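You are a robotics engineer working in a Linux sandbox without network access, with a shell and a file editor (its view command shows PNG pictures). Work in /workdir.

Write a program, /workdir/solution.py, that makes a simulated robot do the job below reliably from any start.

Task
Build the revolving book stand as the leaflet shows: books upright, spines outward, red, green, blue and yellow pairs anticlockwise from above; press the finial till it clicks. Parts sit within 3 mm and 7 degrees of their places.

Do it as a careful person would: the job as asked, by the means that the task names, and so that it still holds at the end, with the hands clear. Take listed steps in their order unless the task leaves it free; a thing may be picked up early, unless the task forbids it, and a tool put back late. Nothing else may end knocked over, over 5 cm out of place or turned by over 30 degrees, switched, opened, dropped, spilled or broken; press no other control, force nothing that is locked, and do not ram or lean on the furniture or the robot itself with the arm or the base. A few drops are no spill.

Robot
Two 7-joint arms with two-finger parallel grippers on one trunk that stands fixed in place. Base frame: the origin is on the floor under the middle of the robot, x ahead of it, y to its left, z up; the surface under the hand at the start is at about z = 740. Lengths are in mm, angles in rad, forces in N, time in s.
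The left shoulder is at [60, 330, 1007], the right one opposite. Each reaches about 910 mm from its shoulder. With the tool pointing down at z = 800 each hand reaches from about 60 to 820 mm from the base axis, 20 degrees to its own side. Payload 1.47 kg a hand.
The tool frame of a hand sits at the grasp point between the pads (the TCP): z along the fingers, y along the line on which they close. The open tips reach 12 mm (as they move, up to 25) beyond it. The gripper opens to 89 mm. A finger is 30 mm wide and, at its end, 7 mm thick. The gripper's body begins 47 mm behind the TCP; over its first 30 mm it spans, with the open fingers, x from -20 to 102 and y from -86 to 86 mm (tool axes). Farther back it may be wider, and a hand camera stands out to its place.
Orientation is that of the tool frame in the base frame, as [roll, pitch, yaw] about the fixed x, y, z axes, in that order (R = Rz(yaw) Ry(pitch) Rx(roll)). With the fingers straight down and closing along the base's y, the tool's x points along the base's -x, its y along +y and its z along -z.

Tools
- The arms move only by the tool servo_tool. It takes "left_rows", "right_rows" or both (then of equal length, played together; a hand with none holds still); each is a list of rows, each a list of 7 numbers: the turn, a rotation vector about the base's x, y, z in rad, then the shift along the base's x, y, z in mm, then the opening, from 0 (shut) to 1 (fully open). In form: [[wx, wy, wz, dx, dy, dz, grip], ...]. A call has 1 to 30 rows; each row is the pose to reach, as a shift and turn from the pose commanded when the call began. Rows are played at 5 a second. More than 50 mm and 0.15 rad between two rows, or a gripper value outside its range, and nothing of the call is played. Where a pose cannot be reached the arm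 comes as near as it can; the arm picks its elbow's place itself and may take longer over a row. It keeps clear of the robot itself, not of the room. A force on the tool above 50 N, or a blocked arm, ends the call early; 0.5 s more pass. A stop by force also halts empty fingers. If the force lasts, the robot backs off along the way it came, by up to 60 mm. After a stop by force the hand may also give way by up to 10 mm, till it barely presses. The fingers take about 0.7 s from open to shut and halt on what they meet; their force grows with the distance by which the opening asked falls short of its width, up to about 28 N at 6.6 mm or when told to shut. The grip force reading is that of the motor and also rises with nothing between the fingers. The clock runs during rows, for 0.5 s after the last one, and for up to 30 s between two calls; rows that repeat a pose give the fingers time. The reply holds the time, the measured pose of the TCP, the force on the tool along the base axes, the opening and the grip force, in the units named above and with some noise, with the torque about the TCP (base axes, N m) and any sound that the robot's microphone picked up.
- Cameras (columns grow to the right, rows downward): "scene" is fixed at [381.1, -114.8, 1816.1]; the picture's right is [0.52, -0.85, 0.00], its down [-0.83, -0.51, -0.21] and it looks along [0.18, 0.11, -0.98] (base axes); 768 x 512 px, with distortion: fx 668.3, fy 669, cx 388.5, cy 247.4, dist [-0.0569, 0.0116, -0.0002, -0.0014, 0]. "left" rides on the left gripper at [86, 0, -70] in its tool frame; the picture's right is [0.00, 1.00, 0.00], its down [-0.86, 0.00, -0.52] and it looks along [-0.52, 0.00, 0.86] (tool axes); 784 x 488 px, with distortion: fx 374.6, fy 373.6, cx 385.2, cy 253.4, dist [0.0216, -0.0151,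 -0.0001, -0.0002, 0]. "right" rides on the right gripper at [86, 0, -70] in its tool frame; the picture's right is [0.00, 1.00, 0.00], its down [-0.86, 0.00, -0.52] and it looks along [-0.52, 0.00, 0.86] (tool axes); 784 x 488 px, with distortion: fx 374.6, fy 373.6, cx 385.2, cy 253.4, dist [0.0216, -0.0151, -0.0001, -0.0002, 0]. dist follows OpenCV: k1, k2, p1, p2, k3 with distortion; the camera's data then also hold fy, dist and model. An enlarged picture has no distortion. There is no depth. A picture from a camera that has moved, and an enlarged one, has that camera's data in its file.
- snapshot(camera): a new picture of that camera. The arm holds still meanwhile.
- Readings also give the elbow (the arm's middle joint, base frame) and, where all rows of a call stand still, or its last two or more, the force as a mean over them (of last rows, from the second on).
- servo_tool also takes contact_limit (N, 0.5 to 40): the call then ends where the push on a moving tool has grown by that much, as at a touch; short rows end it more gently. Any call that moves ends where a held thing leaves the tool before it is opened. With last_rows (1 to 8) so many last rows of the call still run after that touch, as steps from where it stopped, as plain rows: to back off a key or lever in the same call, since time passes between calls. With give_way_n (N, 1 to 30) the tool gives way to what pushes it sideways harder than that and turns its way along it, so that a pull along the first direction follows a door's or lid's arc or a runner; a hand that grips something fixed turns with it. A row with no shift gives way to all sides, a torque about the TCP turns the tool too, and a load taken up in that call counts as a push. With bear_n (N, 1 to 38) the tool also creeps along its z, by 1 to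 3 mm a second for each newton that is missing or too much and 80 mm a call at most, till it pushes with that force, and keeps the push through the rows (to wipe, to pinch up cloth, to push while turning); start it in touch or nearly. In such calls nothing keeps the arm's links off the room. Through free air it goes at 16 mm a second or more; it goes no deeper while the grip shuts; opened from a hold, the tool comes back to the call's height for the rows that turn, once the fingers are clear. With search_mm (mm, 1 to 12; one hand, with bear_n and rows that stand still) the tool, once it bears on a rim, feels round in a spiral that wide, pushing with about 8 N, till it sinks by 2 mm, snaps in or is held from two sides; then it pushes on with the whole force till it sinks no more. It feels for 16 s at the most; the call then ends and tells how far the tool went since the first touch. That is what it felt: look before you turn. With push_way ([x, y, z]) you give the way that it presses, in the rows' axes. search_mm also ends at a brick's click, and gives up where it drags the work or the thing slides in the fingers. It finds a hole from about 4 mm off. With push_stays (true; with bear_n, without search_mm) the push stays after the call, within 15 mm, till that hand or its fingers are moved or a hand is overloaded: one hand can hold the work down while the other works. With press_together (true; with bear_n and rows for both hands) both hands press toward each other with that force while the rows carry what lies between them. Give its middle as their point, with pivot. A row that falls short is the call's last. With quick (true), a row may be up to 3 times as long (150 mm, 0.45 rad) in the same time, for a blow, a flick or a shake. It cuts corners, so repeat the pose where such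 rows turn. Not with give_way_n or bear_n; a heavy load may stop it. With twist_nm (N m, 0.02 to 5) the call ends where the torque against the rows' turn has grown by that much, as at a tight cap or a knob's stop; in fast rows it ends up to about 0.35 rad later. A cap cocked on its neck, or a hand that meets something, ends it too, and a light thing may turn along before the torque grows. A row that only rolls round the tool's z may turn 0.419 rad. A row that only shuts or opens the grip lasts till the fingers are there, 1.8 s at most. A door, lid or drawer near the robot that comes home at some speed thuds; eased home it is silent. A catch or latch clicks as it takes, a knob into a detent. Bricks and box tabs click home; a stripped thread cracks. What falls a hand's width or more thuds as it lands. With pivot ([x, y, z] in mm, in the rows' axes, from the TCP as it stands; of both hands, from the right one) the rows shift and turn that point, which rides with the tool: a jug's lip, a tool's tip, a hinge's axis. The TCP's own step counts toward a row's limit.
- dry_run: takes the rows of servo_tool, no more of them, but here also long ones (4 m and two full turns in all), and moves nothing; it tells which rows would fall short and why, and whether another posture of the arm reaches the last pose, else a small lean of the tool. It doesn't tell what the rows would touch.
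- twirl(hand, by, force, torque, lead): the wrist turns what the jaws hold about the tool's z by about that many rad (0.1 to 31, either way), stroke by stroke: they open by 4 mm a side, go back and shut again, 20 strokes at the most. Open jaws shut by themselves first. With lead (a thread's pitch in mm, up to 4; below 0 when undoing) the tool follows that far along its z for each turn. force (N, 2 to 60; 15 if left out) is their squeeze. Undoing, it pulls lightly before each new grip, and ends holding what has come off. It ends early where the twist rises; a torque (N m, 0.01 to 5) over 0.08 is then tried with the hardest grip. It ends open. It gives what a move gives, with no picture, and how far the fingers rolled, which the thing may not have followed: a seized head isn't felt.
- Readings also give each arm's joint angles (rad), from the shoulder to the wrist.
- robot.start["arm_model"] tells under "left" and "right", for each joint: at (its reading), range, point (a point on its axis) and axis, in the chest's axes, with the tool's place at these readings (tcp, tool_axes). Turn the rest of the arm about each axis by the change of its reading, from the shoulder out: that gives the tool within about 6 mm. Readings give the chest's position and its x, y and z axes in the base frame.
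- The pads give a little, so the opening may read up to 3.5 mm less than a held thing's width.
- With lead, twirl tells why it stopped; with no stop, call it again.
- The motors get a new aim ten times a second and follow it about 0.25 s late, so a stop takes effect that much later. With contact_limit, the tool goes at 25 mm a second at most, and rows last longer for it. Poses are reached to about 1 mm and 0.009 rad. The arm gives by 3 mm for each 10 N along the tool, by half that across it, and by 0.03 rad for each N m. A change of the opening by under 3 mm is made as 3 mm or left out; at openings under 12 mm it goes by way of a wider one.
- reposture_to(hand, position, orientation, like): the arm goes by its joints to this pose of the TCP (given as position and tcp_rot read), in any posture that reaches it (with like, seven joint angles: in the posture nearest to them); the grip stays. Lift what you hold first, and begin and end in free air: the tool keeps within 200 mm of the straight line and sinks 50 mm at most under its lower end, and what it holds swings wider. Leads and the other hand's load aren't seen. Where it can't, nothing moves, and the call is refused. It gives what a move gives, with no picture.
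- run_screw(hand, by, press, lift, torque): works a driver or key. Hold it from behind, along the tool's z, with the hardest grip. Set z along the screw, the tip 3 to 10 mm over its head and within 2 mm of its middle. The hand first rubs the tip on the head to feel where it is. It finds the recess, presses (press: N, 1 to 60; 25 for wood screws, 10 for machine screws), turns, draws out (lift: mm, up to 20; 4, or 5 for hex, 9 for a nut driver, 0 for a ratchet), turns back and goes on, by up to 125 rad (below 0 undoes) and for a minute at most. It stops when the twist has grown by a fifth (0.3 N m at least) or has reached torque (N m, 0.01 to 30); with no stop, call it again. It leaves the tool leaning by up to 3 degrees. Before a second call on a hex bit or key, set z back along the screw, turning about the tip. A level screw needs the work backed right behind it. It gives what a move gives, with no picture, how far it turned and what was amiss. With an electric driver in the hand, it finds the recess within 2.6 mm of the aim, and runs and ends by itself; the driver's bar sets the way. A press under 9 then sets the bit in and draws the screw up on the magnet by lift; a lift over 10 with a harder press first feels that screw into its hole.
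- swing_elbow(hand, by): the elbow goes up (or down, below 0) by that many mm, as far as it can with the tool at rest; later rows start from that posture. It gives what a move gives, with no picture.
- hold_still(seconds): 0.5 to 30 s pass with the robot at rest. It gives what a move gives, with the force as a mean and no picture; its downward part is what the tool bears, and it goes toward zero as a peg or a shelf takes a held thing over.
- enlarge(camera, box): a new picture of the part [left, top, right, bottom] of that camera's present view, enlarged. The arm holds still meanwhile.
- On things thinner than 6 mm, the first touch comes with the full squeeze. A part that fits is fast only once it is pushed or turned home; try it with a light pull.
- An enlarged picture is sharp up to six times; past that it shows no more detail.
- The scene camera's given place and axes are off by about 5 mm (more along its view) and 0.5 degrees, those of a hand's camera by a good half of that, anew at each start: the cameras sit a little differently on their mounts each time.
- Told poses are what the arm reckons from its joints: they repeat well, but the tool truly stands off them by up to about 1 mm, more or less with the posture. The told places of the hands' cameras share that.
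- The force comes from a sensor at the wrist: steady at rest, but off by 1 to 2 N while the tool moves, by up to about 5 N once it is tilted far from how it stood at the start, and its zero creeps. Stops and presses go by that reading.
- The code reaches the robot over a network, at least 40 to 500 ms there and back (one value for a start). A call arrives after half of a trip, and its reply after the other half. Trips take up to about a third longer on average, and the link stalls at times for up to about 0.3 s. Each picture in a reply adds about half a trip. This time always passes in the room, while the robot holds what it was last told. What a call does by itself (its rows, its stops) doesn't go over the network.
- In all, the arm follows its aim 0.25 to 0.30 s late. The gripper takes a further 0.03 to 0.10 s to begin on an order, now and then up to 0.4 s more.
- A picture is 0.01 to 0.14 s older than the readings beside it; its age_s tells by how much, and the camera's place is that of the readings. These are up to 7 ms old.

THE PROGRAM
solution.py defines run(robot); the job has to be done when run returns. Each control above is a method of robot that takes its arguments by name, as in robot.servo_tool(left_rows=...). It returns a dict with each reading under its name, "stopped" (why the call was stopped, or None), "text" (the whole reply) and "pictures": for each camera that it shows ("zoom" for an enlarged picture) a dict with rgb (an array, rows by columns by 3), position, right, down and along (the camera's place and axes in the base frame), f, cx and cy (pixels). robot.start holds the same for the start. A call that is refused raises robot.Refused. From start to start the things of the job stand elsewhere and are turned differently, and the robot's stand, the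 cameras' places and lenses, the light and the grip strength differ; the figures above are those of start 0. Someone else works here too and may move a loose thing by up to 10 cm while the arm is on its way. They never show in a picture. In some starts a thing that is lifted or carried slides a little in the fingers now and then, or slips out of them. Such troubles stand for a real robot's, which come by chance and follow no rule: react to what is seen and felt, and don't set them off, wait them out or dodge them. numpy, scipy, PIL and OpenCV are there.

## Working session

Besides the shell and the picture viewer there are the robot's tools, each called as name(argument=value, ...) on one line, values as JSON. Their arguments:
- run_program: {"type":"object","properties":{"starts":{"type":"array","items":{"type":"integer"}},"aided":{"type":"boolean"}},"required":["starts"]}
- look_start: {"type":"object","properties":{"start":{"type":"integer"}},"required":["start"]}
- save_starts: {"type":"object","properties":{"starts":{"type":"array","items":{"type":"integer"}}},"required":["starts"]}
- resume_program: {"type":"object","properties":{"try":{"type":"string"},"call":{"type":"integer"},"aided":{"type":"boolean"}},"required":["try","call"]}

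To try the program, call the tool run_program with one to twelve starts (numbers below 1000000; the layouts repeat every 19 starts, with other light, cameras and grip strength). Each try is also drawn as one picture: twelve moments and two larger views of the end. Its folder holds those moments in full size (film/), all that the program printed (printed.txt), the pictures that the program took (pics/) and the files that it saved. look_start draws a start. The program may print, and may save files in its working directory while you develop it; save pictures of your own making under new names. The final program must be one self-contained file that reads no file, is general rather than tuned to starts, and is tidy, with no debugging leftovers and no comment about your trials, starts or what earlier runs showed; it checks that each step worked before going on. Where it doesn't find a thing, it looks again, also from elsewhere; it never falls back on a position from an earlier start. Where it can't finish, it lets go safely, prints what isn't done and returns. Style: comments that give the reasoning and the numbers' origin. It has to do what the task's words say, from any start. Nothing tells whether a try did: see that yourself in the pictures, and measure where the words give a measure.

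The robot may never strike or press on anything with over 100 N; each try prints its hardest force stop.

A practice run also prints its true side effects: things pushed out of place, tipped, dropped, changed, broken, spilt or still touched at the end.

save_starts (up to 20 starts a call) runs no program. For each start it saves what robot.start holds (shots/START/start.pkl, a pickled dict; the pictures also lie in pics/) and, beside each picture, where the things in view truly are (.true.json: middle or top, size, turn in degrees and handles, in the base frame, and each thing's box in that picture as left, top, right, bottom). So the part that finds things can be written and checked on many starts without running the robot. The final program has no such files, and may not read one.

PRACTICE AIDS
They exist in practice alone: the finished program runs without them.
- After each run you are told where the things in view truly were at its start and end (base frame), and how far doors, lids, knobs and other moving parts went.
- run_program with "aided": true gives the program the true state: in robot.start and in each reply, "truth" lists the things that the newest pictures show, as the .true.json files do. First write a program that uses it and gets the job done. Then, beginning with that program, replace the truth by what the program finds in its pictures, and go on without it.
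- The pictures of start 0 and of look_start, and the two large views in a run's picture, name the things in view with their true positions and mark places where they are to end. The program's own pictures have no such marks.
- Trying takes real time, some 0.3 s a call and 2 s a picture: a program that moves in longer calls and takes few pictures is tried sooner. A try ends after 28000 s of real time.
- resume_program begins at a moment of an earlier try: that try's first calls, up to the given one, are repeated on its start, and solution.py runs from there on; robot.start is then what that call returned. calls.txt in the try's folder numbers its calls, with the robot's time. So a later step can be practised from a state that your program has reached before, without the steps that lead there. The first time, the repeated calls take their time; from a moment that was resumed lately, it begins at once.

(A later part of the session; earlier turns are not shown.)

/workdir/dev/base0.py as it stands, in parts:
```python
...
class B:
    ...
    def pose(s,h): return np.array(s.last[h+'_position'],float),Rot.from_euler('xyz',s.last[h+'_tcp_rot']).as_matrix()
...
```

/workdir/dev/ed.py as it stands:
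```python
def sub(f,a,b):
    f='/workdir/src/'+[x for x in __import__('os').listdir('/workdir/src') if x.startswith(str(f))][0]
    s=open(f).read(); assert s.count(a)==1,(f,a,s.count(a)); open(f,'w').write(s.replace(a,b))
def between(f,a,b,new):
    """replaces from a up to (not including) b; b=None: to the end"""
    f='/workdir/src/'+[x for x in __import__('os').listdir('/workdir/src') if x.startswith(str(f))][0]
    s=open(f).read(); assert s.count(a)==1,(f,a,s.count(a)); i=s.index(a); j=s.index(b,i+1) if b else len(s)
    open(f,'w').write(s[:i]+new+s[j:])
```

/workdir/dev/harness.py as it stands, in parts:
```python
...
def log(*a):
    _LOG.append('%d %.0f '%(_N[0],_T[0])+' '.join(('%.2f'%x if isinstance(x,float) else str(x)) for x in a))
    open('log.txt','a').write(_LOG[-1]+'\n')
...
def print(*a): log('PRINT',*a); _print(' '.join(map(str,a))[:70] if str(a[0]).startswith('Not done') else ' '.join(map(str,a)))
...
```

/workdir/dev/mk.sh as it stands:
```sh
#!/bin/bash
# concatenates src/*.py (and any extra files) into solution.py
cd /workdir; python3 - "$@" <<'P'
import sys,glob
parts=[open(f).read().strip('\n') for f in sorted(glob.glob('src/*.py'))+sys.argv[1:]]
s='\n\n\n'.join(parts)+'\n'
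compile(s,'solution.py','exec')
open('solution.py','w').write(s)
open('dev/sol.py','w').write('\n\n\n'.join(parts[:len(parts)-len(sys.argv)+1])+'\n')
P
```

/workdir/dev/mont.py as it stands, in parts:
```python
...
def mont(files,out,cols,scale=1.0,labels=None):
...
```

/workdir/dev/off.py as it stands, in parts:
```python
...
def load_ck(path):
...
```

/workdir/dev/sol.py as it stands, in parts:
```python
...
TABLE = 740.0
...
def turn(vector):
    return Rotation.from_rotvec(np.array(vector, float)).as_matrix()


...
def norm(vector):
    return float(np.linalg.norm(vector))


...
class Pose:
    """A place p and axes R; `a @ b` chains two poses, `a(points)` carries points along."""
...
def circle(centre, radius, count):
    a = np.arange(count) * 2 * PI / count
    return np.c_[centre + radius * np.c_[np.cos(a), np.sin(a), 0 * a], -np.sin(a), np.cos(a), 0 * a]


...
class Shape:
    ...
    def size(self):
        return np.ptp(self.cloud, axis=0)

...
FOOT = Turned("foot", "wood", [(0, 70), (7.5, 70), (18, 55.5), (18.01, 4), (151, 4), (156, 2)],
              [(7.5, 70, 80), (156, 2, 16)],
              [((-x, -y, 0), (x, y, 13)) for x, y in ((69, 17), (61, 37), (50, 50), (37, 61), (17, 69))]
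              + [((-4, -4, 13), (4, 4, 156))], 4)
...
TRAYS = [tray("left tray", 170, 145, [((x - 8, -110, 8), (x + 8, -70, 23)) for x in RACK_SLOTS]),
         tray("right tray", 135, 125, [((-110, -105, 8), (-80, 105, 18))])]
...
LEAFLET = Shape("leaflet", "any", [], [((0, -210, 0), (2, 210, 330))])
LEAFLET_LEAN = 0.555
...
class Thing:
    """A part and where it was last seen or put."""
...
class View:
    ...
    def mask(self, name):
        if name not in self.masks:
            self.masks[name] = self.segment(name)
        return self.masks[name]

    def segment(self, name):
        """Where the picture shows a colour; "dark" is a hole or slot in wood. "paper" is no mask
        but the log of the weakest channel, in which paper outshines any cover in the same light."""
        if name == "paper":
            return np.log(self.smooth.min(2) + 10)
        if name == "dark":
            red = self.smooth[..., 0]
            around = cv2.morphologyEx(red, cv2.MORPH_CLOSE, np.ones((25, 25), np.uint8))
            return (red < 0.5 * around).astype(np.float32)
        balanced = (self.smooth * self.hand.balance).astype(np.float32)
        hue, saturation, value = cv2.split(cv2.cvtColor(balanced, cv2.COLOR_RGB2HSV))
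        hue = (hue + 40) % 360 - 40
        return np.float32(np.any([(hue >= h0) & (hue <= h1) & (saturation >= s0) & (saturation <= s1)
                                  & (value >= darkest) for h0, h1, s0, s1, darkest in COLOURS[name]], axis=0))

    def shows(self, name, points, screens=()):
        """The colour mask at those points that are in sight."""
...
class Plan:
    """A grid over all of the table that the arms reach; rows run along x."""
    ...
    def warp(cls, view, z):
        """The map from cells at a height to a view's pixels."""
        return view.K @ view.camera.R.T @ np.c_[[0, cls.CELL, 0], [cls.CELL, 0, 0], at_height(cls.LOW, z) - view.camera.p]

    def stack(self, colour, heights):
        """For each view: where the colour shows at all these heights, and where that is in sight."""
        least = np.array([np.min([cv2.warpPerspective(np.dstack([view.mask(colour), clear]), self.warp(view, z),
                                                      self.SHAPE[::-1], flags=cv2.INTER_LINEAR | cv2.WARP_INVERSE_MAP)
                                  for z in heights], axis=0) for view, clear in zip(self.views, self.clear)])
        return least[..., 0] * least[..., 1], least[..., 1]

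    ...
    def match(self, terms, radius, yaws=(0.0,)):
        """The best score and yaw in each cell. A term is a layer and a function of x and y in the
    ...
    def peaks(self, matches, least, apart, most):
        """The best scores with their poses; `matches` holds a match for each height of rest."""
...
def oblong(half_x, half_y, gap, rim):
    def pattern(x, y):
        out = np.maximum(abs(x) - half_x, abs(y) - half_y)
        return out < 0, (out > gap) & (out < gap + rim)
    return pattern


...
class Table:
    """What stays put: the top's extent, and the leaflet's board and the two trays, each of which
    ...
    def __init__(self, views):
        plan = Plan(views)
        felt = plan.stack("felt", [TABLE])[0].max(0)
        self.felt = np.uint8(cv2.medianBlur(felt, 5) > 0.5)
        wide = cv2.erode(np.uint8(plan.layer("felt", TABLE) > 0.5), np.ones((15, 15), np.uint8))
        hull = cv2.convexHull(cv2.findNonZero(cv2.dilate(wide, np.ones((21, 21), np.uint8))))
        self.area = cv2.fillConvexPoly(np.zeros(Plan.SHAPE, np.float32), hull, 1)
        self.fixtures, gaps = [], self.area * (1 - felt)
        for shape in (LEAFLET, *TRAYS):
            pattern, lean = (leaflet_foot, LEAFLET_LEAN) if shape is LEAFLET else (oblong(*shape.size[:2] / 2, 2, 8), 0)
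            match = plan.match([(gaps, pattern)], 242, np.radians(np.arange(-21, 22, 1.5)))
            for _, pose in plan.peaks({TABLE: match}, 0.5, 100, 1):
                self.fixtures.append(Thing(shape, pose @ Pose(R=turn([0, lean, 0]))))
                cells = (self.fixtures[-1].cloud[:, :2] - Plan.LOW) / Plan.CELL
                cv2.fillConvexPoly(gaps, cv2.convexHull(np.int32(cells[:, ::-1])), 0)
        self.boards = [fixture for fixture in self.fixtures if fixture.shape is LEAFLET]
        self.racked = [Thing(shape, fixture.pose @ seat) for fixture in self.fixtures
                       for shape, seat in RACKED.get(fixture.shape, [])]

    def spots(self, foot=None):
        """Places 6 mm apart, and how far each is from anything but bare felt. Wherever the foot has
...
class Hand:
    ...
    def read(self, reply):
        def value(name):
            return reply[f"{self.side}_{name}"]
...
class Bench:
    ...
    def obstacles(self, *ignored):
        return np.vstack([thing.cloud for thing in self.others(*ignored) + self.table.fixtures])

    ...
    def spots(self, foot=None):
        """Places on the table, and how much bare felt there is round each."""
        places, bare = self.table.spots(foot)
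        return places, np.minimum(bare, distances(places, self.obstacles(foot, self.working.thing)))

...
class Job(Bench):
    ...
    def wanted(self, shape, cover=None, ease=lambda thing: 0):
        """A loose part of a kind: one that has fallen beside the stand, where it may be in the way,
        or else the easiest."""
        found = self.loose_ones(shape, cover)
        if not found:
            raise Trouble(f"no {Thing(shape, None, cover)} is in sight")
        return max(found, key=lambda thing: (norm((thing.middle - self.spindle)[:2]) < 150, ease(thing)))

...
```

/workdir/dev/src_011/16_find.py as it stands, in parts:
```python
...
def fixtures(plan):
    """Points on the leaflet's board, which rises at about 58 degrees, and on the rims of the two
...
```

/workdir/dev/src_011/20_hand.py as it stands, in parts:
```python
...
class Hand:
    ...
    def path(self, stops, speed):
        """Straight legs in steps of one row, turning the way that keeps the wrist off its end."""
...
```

View /workdir/runs/038_start133/film.png

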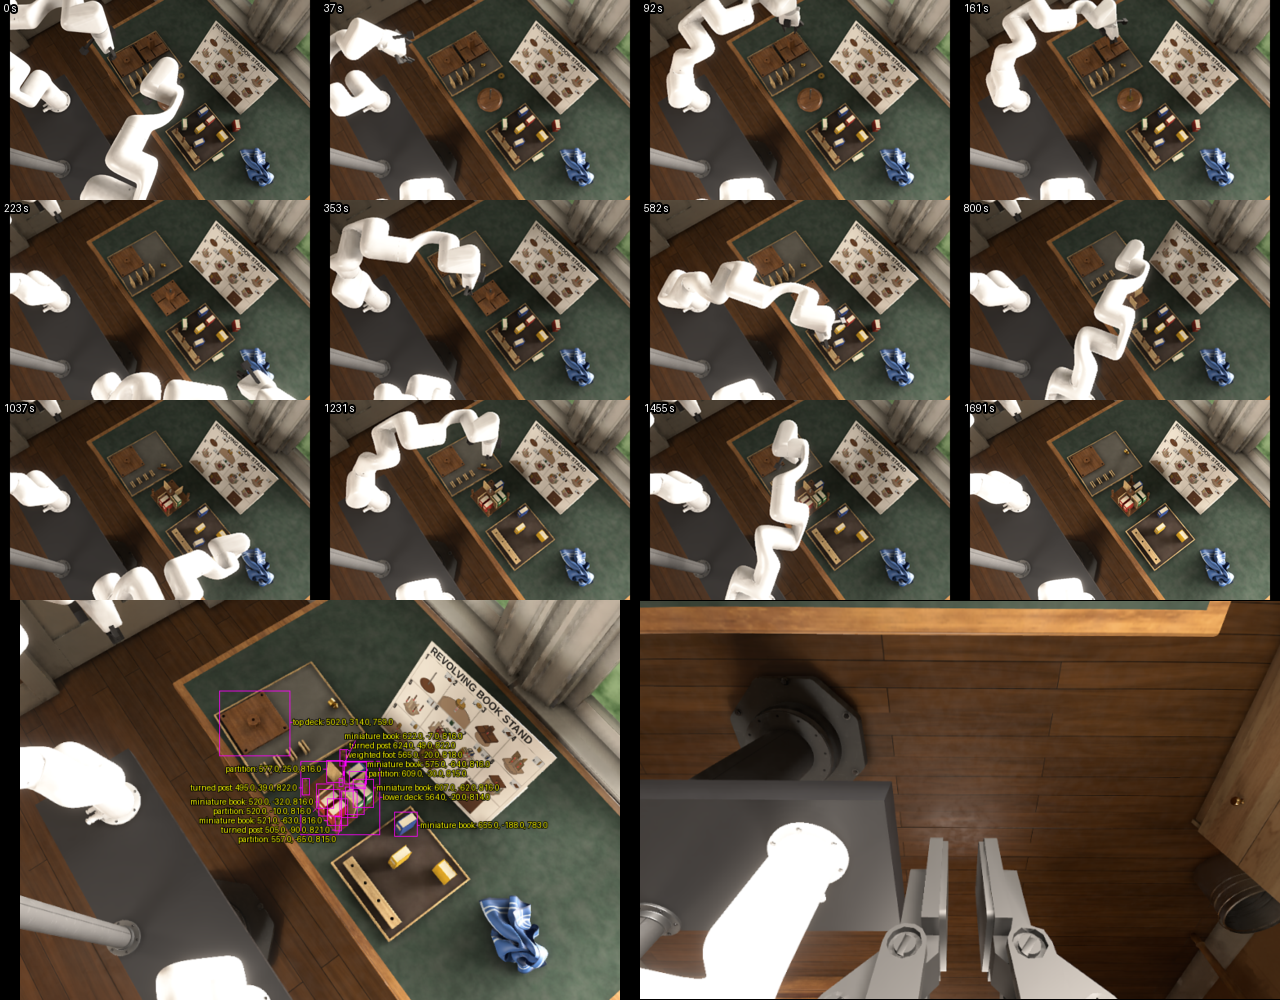

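```bash
cd /workdir/dev && export OMP_NUM_THREADS=1 OPENBLAS_NUM_THREADS=1 && grep "STEP" ../runs/038_start133/log.txt | head -8 | cut -c1-60; python3 - <<'E'
from off import *
import re
n=[l.split()[0] for l in open('../runs/038_start133/log.txt') if 'STEP the foot' in l][0]
J=load_ck('/workdir/runs/038_start133/ck_%s.pkl'%n)
foot=J.wanted(FOOT); places,bare=J.spots(foot)
print([(str(t),t.pose.p.round().tolist()) for t in J.loose+J.table.fixtures]); print(J.left.balance,J.right.balance)
img=np.dstack([J.table.felt*200]*3).astype(np.uint8)
for p in places[bare>76]:
    c=((p[:2]-Plan.LOW)/Plan.CELL).astype(int); cv2.circle(img,(int(c[1]),int(c[0])),1,(0,255,0),-1)
for p in J.obstacles(foot)[::3]:
    c=((p[:2]-Plan.LOW)/Plan.CELL).astype(int); cv2.circle(img,(int(c[1]),int(c[0])),0,(255,0,0),-1)
vs=J.overviews['left'][1:2]+J.overviews['right'][1:2]
mont([img[::-1,::-1].copy()]+[cv2.warpPerspective(v.rgb,Plan.warp(v,TABLE),Plan.SHAPE[::-1],flags=cv2.INTER_LINEAR|cv2.WARP_INVERSE_MAP)[::-1,::-1].copy() for v in vs],'a.png',2,1,['']*3)
E
```

```text
0 0 STEP looking the kit over
49 96 STEP the foot
49 96 STEP the bearing ring
75 148 STEP the lower deck
103 184 STEP setting up the right camera
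131 224 STEP partition 1
332 668 STEP partition 2
362 702 STEP partition 3
[('red book', [754.0, -350.0, 743.0]), ('yellow book', [659.0, -347.0, 749.0]), ('blue book', [656.0, -190.0, 750.0]), ('red book', [660.0, -248.0, 750.0]), ('lower deck', [668.0, 306.0, 747.0]), ('foot', [565.0, -20.0, 741.0]), ('partition', [443.0, -288.0, 746.0]), ('bearing ring', [703.0, 57.0, 740.0]), ('finial', [644.0, 171.0, 751.0]), ('leaflet', [406.0, 218.0, 740.0]), ('left tray', [610.0, -292.0, 740.0])]
[0.98 1.   1.02] [0.94 1.   1.02]
```

View /workdir/dev/a.png

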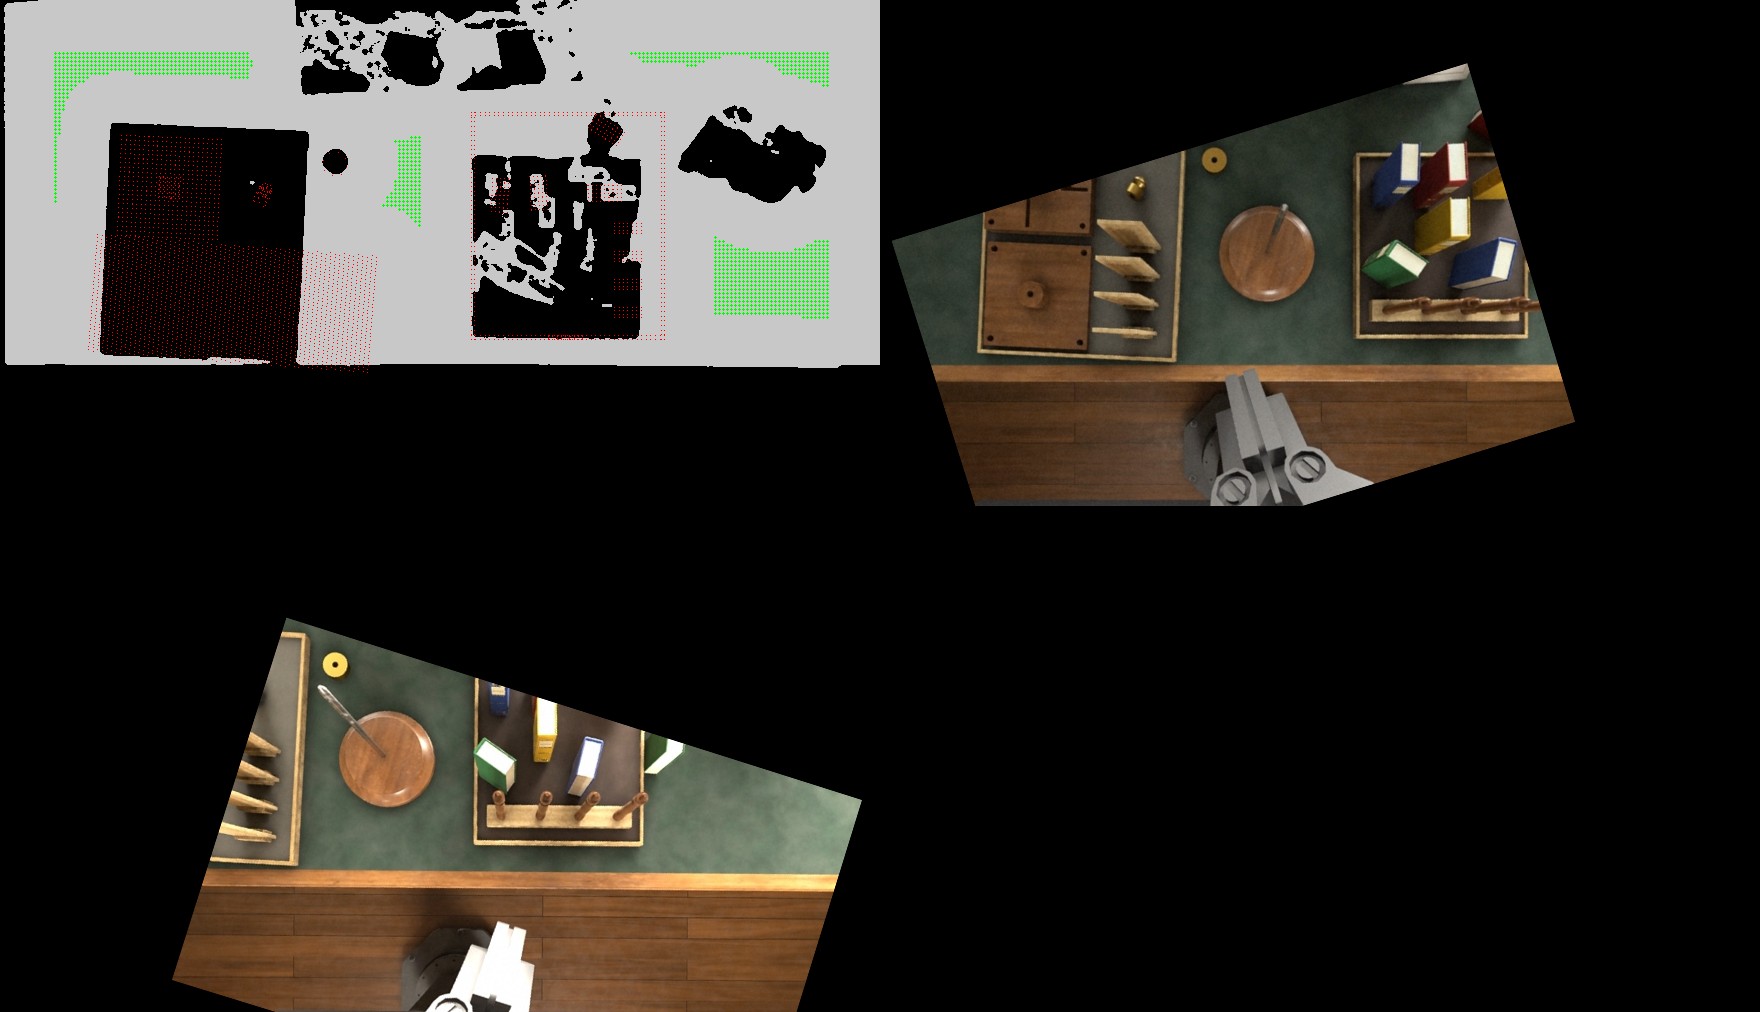

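```bash
cd /workdir/dev && export OMP_NUM_THREADS=1 OPENBLAS_NUM_THREADS=1 && cat > cks.py <<'E'
from off import *
import os
def cks(step,lo='020'):
    out=[]
    for d in sorted(glob.glob('/workdir/runs/0*')):
        if os.path.basename(d)<lo or not os.path.exists(d+'/log.txt'): continue
        n=[l.split()[0] for l in open(d+'/log.txt') if 'STEP '+step in l]
        if n and os.path.exists('%s/ck_%s.pkl'%(d,n[0])): out.append((os.path.basename(d),'%s/ck_%s.pkl'%(d,n[0])))
    return out
E
cat > t_fix.py <<'E'
from cks import *
L=cks('the foot'); print(len(L)); out=[];lab=[]
for name,p in L:
    try: J=load_ck(p)
    except Exception as e: print(name,e); continue
    vs=J.overviews['left']+J.overviews['right']; plan=Plan(vs)
    felt=plan.stack('felt',[TABLE])[0].max(0)
    out.append(cv2.resize(np.dstack([np.uint8(felt[::-1,::-1]*220)]*3),None,fx=.25,fy=.25,interpolation=cv2.INTER_AREA)); lab.append(name[9:])
mont(out,'a.png',8,1,lab)
E
time python3 t_fix.py
```

```text
74
real	0m10.097s
user	0m11.369s
sys	0m0.657s
```

View /workdir/dev/a.png

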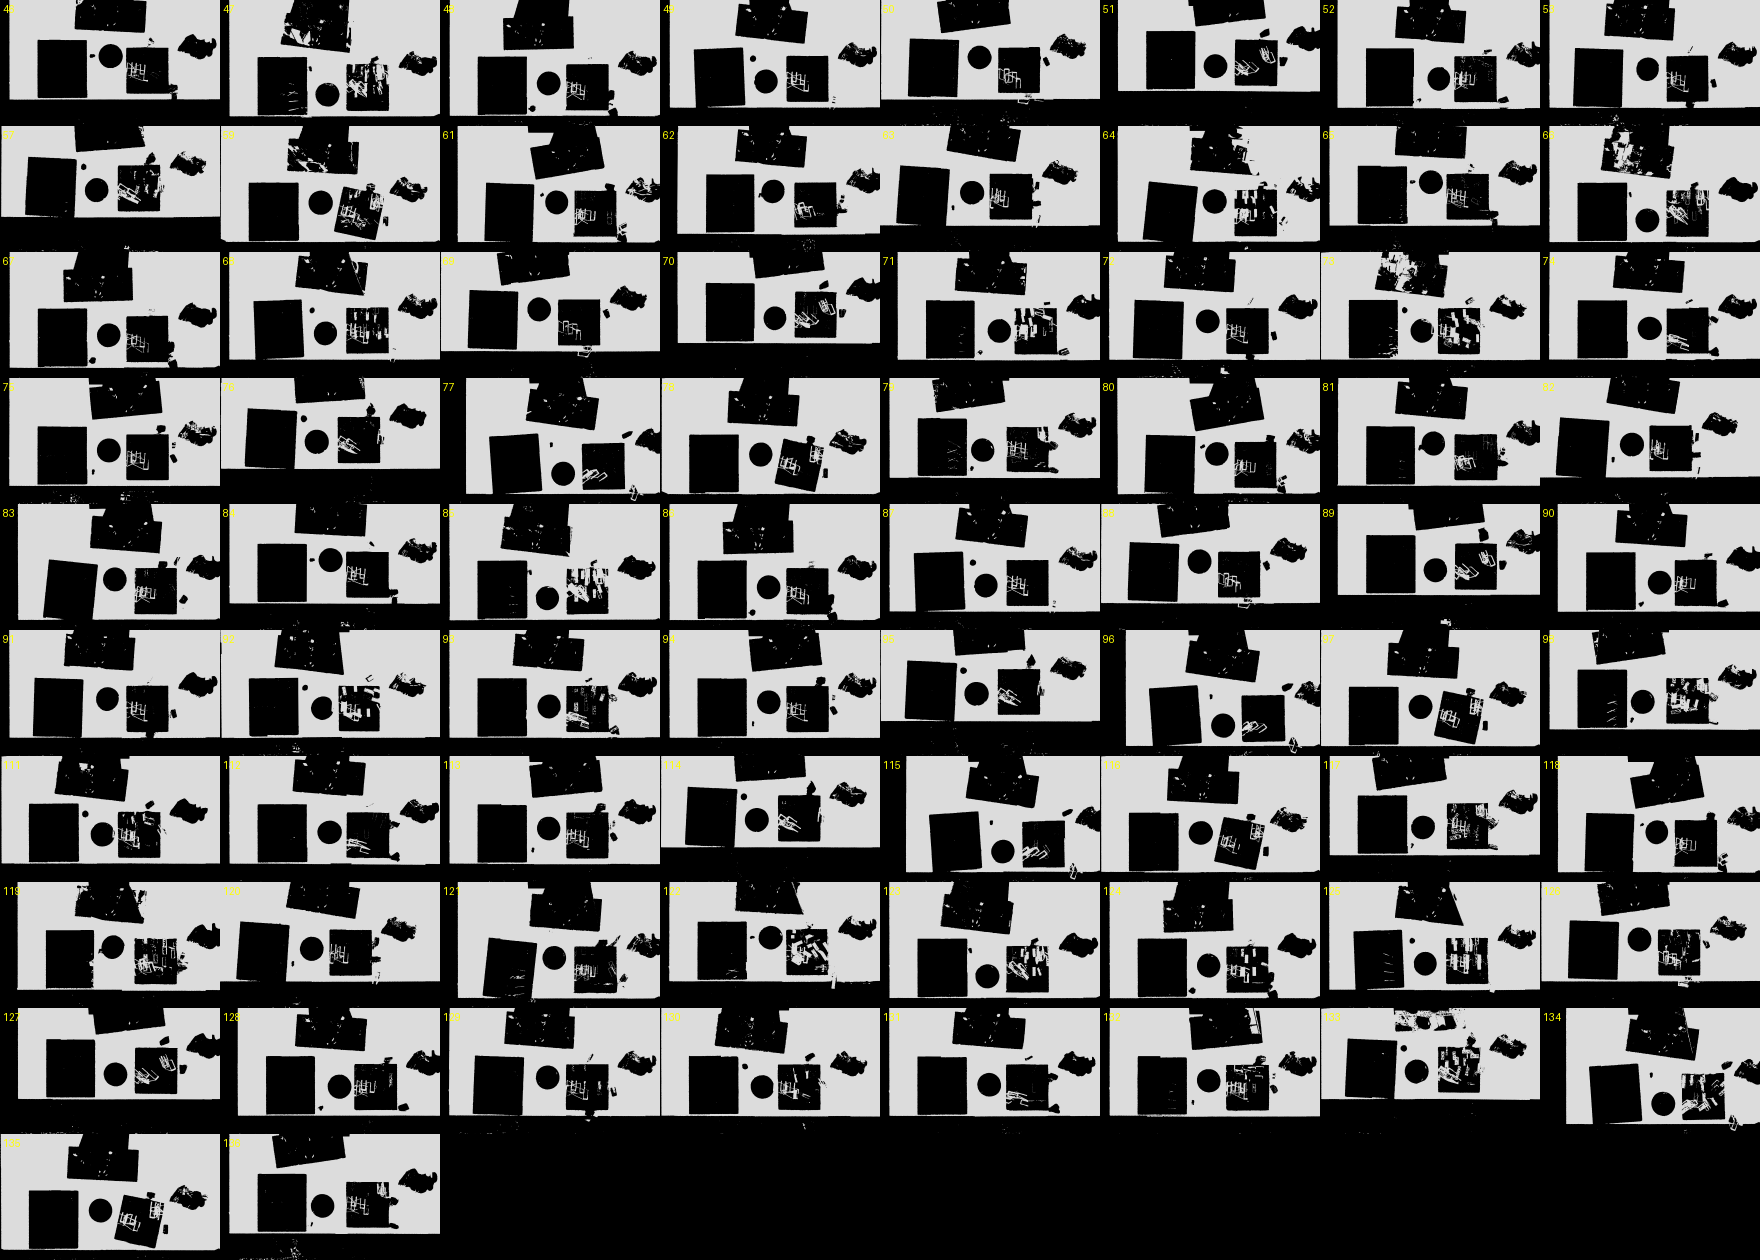

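```bash
cd /workdir/dev && export OMP_NUM_THREADS=1 OPENBLAS_NUM_THREADS=1 && grep -n '"felt"' ../src/*.py | cut -c1-140; cat > t_fix.py <<'E'
from cks import *
L=cks('the foot'); out=[];lab=[]
for name,p in L:
    if name[9:] not in '47 59 64 66 73 85 92 119 122 125 132 133 77 115'.split(): continue
    J=load_ck(p)
    vs=J.overviews['left']+J.overviews['right']; plan=Plan(vs); base=[v.mask('felt') for v in vs]
    print(name,[int(np.median(v.smooth[...,1][b>0])) for v,b in zip(vs,base)])
    for th in (999,175,140,110):
        for v,b in zip(vs,base): v.masks['felt']=b*(v.smooth.min(2)<th)
        felt=plan.stack('felt',[TABLE])[0].max(0)
        out.append(cv2.resize(np.dstack([np.uint8(felt[::-1,::-1]*220)]*3),None,fx=.25,fy=.25,interpolation=cv2.INTER_AREA)); lab.append(name[9:]+' %d'%th)
mont(out,'a.png',8,1,lab)
E
time python3 t_fix.py
```

```text
../src/14_view.py:10:    "grey": [(-40, 320, 0, 0.12, 40), (0, 75, 0, 0.24, 40)], "felt": [(75, 195, 0.05, 0.42, 12)],
../src/16_find.py:277:        felt = plan.stack("felt", [TABLE])[0].max(0)
../src/16_find.py:279:        wide = cv2.erode(np.uint8(plan.layer("felt", TABLE) > 0.5), np.ones((15, 15), np.uint8))
020_start47 [83, 80, 84, 83, 119, 86, 89, 101]
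020_start59 [53, 60, 54, 53, 111, 67, 108, 98]
022_start64 [74, 68, 77, 72, 132, 83, 115, 115]
022_start66 [77, 74, 72, 67, 104, 81, 71, 85]
022_start73 [92, 95, 90, 86, 136, 107, 107, 116]
023_start77 [92, 89, 82, 94, 97, 87, 98, 118]
023_start85 [78, 74, 75, 68, 103, 93, 104, 118]
027_start92 [82, 84, 92, 79, 125, 102, 118, 107]
031_start115 [90, 85, 89, 92, 106, 81, 98, 116]
031_start119 [88, 76, 76, 67, 105, 85, 95, 94]
031_start122 [75, 67, 79, 72, 153, 98, 97, 112]
038_start125 [79, 70, 82, 70, 115, 86, 91, 105]
038_start132 [80, 68, 70, 76, 127, 77, 95, 143]
038_start133 [58, 57, 62, 61, 149, 111, 128, 136]
real	0m10.105s
user	0m11.131s
sys	0m0.301s
```

View /workdir/dev/a.png

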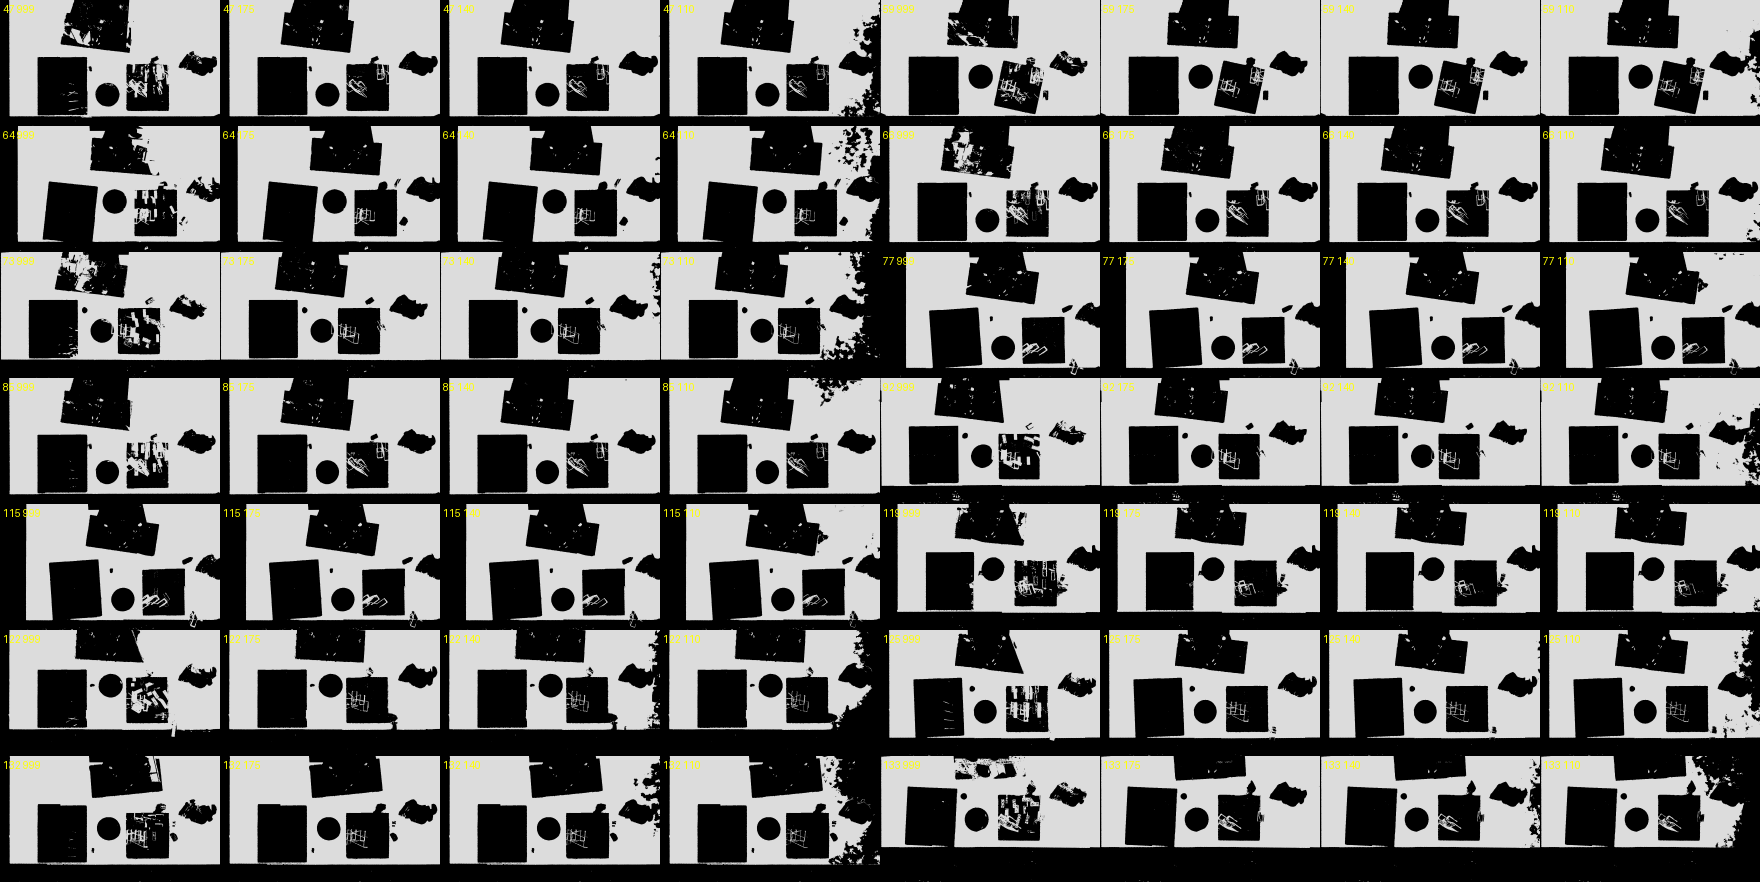

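```bash
cd /workdir/dev && export OMP_NUM_THREADS=1 OPENBLAS_NUM_THREADS=1 && python3 - <<'E'
from ed import *
sub(14,'''        hue = (hue + 40) % 360 - 40
''','''        hue = (hue + 40) % 360 - 40
        if name == "felt":
            # Paper can take on the felt's tint, but is far lighter.
            value[self.smooth.min(2) > 160] = 0
''')
E
cd ..; dev/mk.sh; cd dev; cat > t_fix2.py <<'E'
from cks import *
L=cks('the foot')
k=int(sys.argv[1])
for name,p in L[k::2]:
    J=load_ck(p); row=[]
    for vs in (J.overviews['left']+J.overviews['right'],J.overviews['right']):
        T=Table(vs); plan=Plan(vs); gaps=T.area*(1-plan.stack('felt',[TABLE])[0].max(0))
        if len(vs)==8:
          for shape in (LEAFLET,*TRAYS):
            pattern=leaflet_foot if shape is LEAFLET else oblong(*shape.size[:2]/2,2,8)
            row.append('%.2f/%.2f'%tuple(s for s,_ in plan.peaks({TABLE:plan.match([(gaps,pattern)],242,np.radians(np.arange(-21,22,1.5)))},-1,200,2)))
          ref={f.shape:f.pose.p for f in T.fixtures}; row.append(str([f.pose.p[:2].astype(int).tolist() for f in T.fixtures]))
        else: row.append('right only: '+' '.join('%s %d'%(f.shape.name[:5],norm(f.pose.p-ref[f.shape])) for f in T.fixtures))
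    print(name[9:],*row,flush=True)
E
(python3 t_fix2.py 0 > /tmp/f0 &  python3 t_fix2.py 1 > /tmp/f1; wait); cat /tmp/f0 /tmp/f1 | sort -k2 | awk 'NR<=8'; cat /tmp/f0 /tmp/f1 | python3 -c "
import sys,re,numpy as np,collections
L=list(sys.stdin); A=np.array([[float(x) for x in re.findall(r'\d\.\d\d',l)] for l in L]); print(A.min(0),A.max(0))
P=np.array([eval(l[l.index('[['):l.index(']]')+2]) for l in L]); print(P.min(0),P.max(0))
print(collections.Counter(re.sub(r' \d\b',' ok',l.split('only:')[1].strip()) for l in L))"
```

```text
119 0.94/0.60 0.86/0.66 0.84/0.60 [[719, -94], [485, 141], [472, -374]] right only: leafl 3 left  534
130 0.96/0.60 0.82/0.68 0.88/0.66 [[698, 21], [484, 237], [473, -277]] right only: leafl 20 left  526
53 0.96/0.62 0.85/0.68 0.87/0.62 [[721, -34], [482, 209], [475, -325]] right only: leafl 6 left  517
95 0.96/0.63 0.67/0.66 0.84/0.51 [[811, -103], [604, -280], [625, 276]] right only: leafl 2 left  0
91 0.96/0.64 0.82/0.69 0.80/0.63 [[721, -34], [484, 210], [476, -325]] right only: leafl 6 left  518
112 0.96/0.65 0.82/0.65 0.82/0.60 [[721, -86], [485, 186], [473, -328]] right only: leafl 3 left  518
122 0.96/0.67 0.85/0.66 0.83/0.53 [[764, -94], [536, 186], [527, -323]] right only: leafl 4 left  528
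52 0.96/0.68 0.86/0.67 0.87/0.61 [[706, -98], [485, 140], [473, -373]] right only: leafl 4 left  519
[0.94 0.59 0.65 0.62 0.68 0.51] [0.99 0.72 0.94 0.72 0.92 0.68]
[[ 652 -226]
 [ 425 -292]
 [ 415 -422]] [[815  23]
 [604 302]
 [625 276]]
Counter({'leafl ok left  519': 4, 'leafl ok left  504': 3, 'leafl ok left  524': 3, 'leafl ok left  ok': 3, 'leafl ok left  523': 3, 'leafl ok left  502': 3, 'leafl ok left  528': 3, 'leafl ok left  529': 2, 'leafl ok left  526': 2, 'leafl ok left  499': 2, 'leafl ok left  510': 2, 'leafl ok left  525': 2, 'leafl ok left  527': 2, 'leafl ok left  521': 2, 'leafl ok left  498': 2, 'leafl ok left  518': 2, 'leafl ok left  505': 2, 'leafl ok left  496': 2, 'leafl ok left  514': 2, 'leafl ok left  501': 2, 'leafl ok left  507': 2, 'leafl ok left  532': 1, 'leafl ok left  537': 1, 'leafl 10 left  525': 1, 'leafl 14 left  527': 1, 'leafl ok left  515': 1, 'leafl ok left  500 right 472': 1, 'leafl ok left  495': 1, 'leafl ok left  513': 1, 'leafl 46 left  ok': 1, 'leafl ok left  533': 1, 'leafl ok left  534': 1, 'leafl ok left  508 right 479': 1, 'leafl ok left  520': 1, 'leafl ok left  545': 1, 'leafl ok left  517': 1, 'leafl ok left  503 right 471': 1, 'leafl ok left  17': 1, 'leafl ok left  509': 1, 'leafl 21 left  526': 1, 'leafl 21 left  528': 1, 'leafl ok left  543': 1, 'leafl ok left  541': 1, 'leafl ok left  522': 1, 'leafl 20 left  526': 1})
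```

```bash
cd /workdir/dev && export OMP_NUM_THREADS=1 OPENBLAS_NUM_THREADS=1 && python3 - <<'E'
from cks import *
out=[]
for name,p in cks('the foot'):
    if name[9:] not in ('95','130','120','134'): continue
    J=load_ck(p); vs=J.overviews['left']+J.overviews['right']; T=Table(vs); plan=Plan(vs); gaps=T.area*(1-plan.stack('felt',[TABLE])[0].max(0))
    img=np.dstack([np.uint8(gaps*150+T.area*60)]*3)
    for q in np.vstack([f.cloud for f in T.fixtures[1:]]):
        c=((q[:2]-Plan.LOW)/Plan.CELL).astype(int); cv2.circle(img,(int(c[1]),int(c[0])),0,(255,0,0),-1)
    out.append(img[::-1,::-1].copy())
    cs,_=cv2.findContours(cv2.morphologyEx(np.uint8(gaps>.5),cv2.MORPH_CLOSE,np.ones((3,3),np.uint8)),cv2.RETR_EXTERNAL,cv2.CHAIN_APPROX_NONE)
    print(name,[(np.array(cv2.minAreaRect(c)[1])*1.5).round().tolist() for c in cs if cv2.contourArea(c)>15000])
mont(out,'a.png',2,1,['']*4)
E
```

```text
027_start95 [[154.0, 426.0], [362.0, 280.0], [1428.0, 507.0]]
031_start120 [[423.0, 213.0], [278.0, 309.0], [910.0, 364.0]]
038_start130 [[425.0, 276.0], [278.0, 293.0], [350.0, 299.0]]
038_start134 [[443.0, 305.0], [280.0, 259.0], [1353.0, 602.0]]
```

View /workdir/dev/a.png

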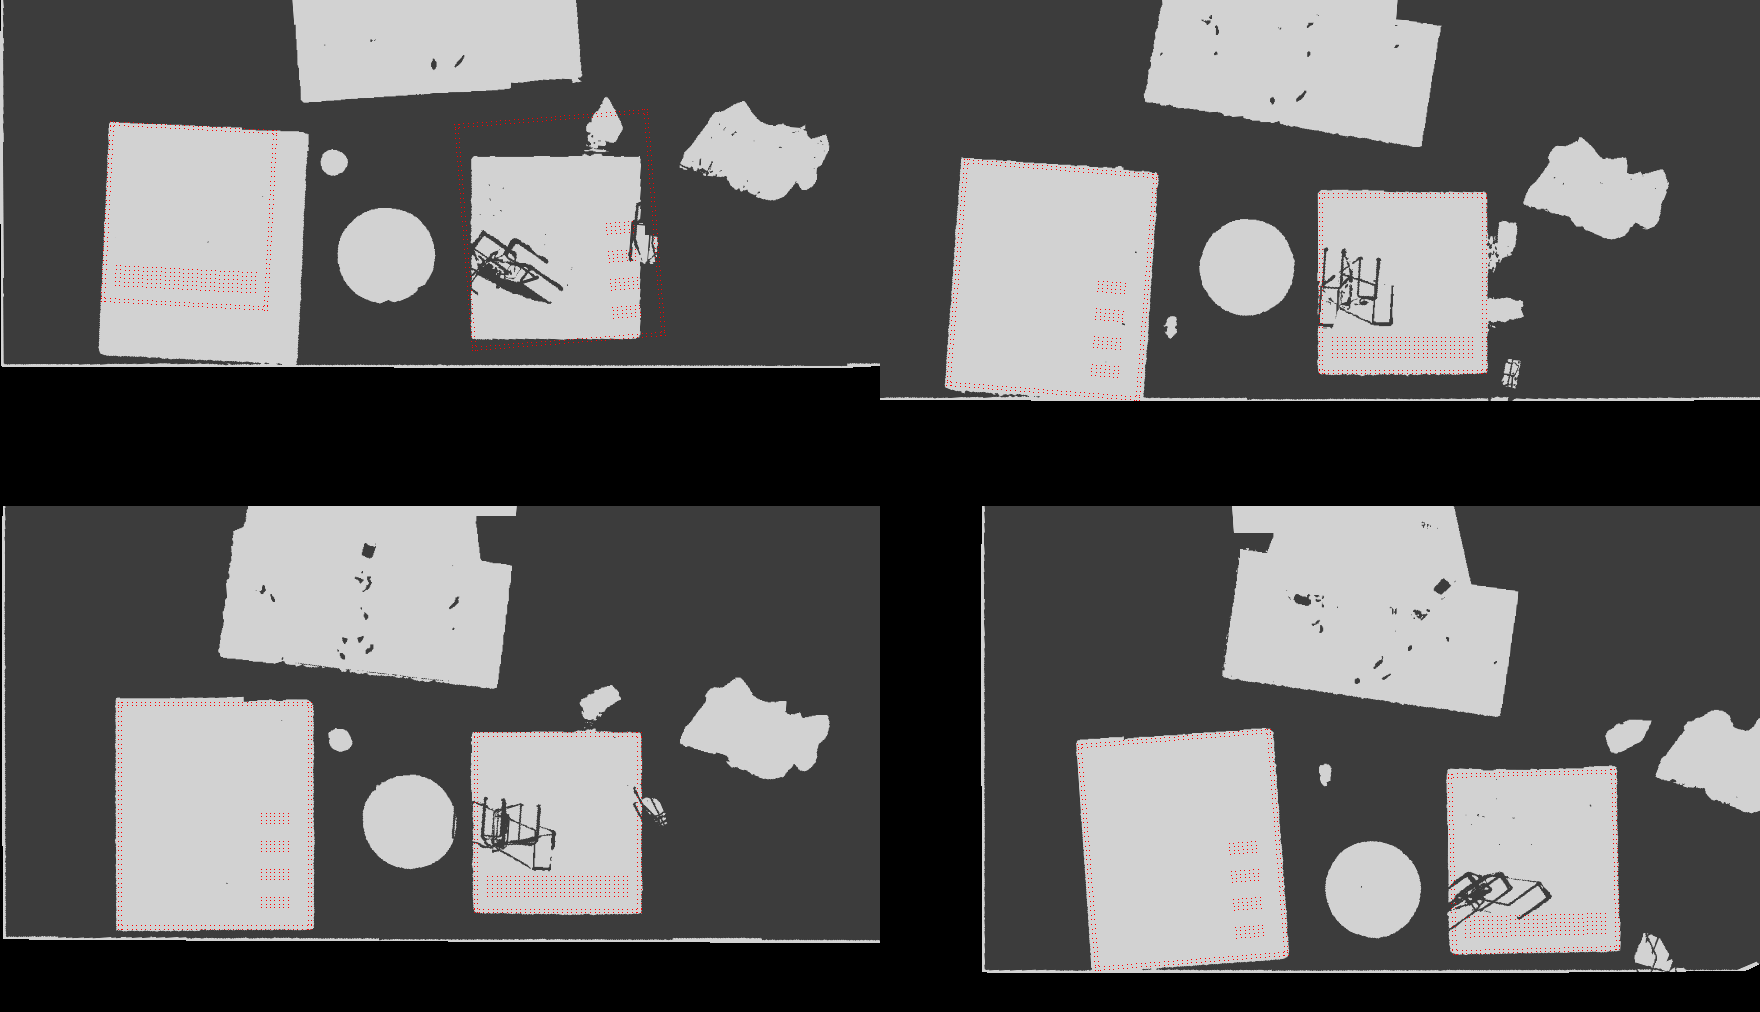

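```bash
cd /workdir/dev && export OMP_NUM_THREADS=1 OPENBLAS_NUM_THREADS=1 && python3 - <<'E'
from ed import *
between(16,'        self.fixtures, gaps = [], self.area','        self.boards =','''        self.fixtures, gaps, rated = [], self.area * (1 - felt), []
        for shape in (LEAFLET, *TRAYS):
            pattern, lean = (leaflet_foot, LEAFLET_LEAN) if shape is LEAFLET else (oblong(*shape.size[:2] / 2, 3, 16), 0)
            match = plan.match([(gaps, pattern)], 242, np.radians(np.arange(-21, 22, 1.5)))
            rated += [(score, Thing(shape, pose @ Pose(R=turn([0, lean, 0]))))
                      for score, pose in plan.peaks({TABLE: match}, 0.65, 200, 3)]
        # Each also fits the others' gaps fairly well, so the best fit has the first claim.
        for _, thing in sorted(rated, key=lambda pair: -pair[0]):
            if all(other.shape is not thing.shape and norm((other.middle - thing.middle)[:2]) > 200
                   for other in self.fixtures):
                self.fixtures.append(thing)
''')
s=open('t_fix2.py').read().replace('/2,2,8)','/2,3,16)').replace("for f in T.fixtures]))","for f in sorted(T.fixtures,key=str)]))")
open('t_fix2.py','w').write(s)
E
cd ..; dev/mk.sh; cd dev; (python3 t_fix2.py 0 > /tmp/f0 &  python3 t_fix2.py 1 > /tmp/f1; wait); cat /tmp/f0 /tmp/f1 | python3 -c "
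import sys,re,numpy as np,collections
L=list(sys.stdin); print(len(L)); A=np.array([[float(x) for x in re.findall(r'\d\.\d\d',l)] for l in L]); print(A.min(0),A.max(0))
P=np.array([eval(l[l.index('[['):l.index(']]')+2]) for l in L]); print(P.min(0),P.max(0))
print(collections.Counter(re.sub(r' \d\b',' ok',l.split('only:')[1].strip()) for l in L))"
```

```text
74
[0.94 0.59 0.82 0.61 0.8  0.52] [0.99 0.72 0.95 0.72 0.95 0.69]
[[ 652 -226]
 [ 425  105]
 [ 416 -422]] [[ 815   23]
 [ 590  303]
 [ 577 -224]]
Counter({'leafl ok right ok': 44, 'right ok leafl ok': 20, 'leafl ok right ok left  ok': 4, 'right ok leafl 21': 2, 'right ok leafl 10': 1, 'right ok leafl 14': 1, 'right ok leafl 46': 1, 'right ok leafl 20': 1})
```

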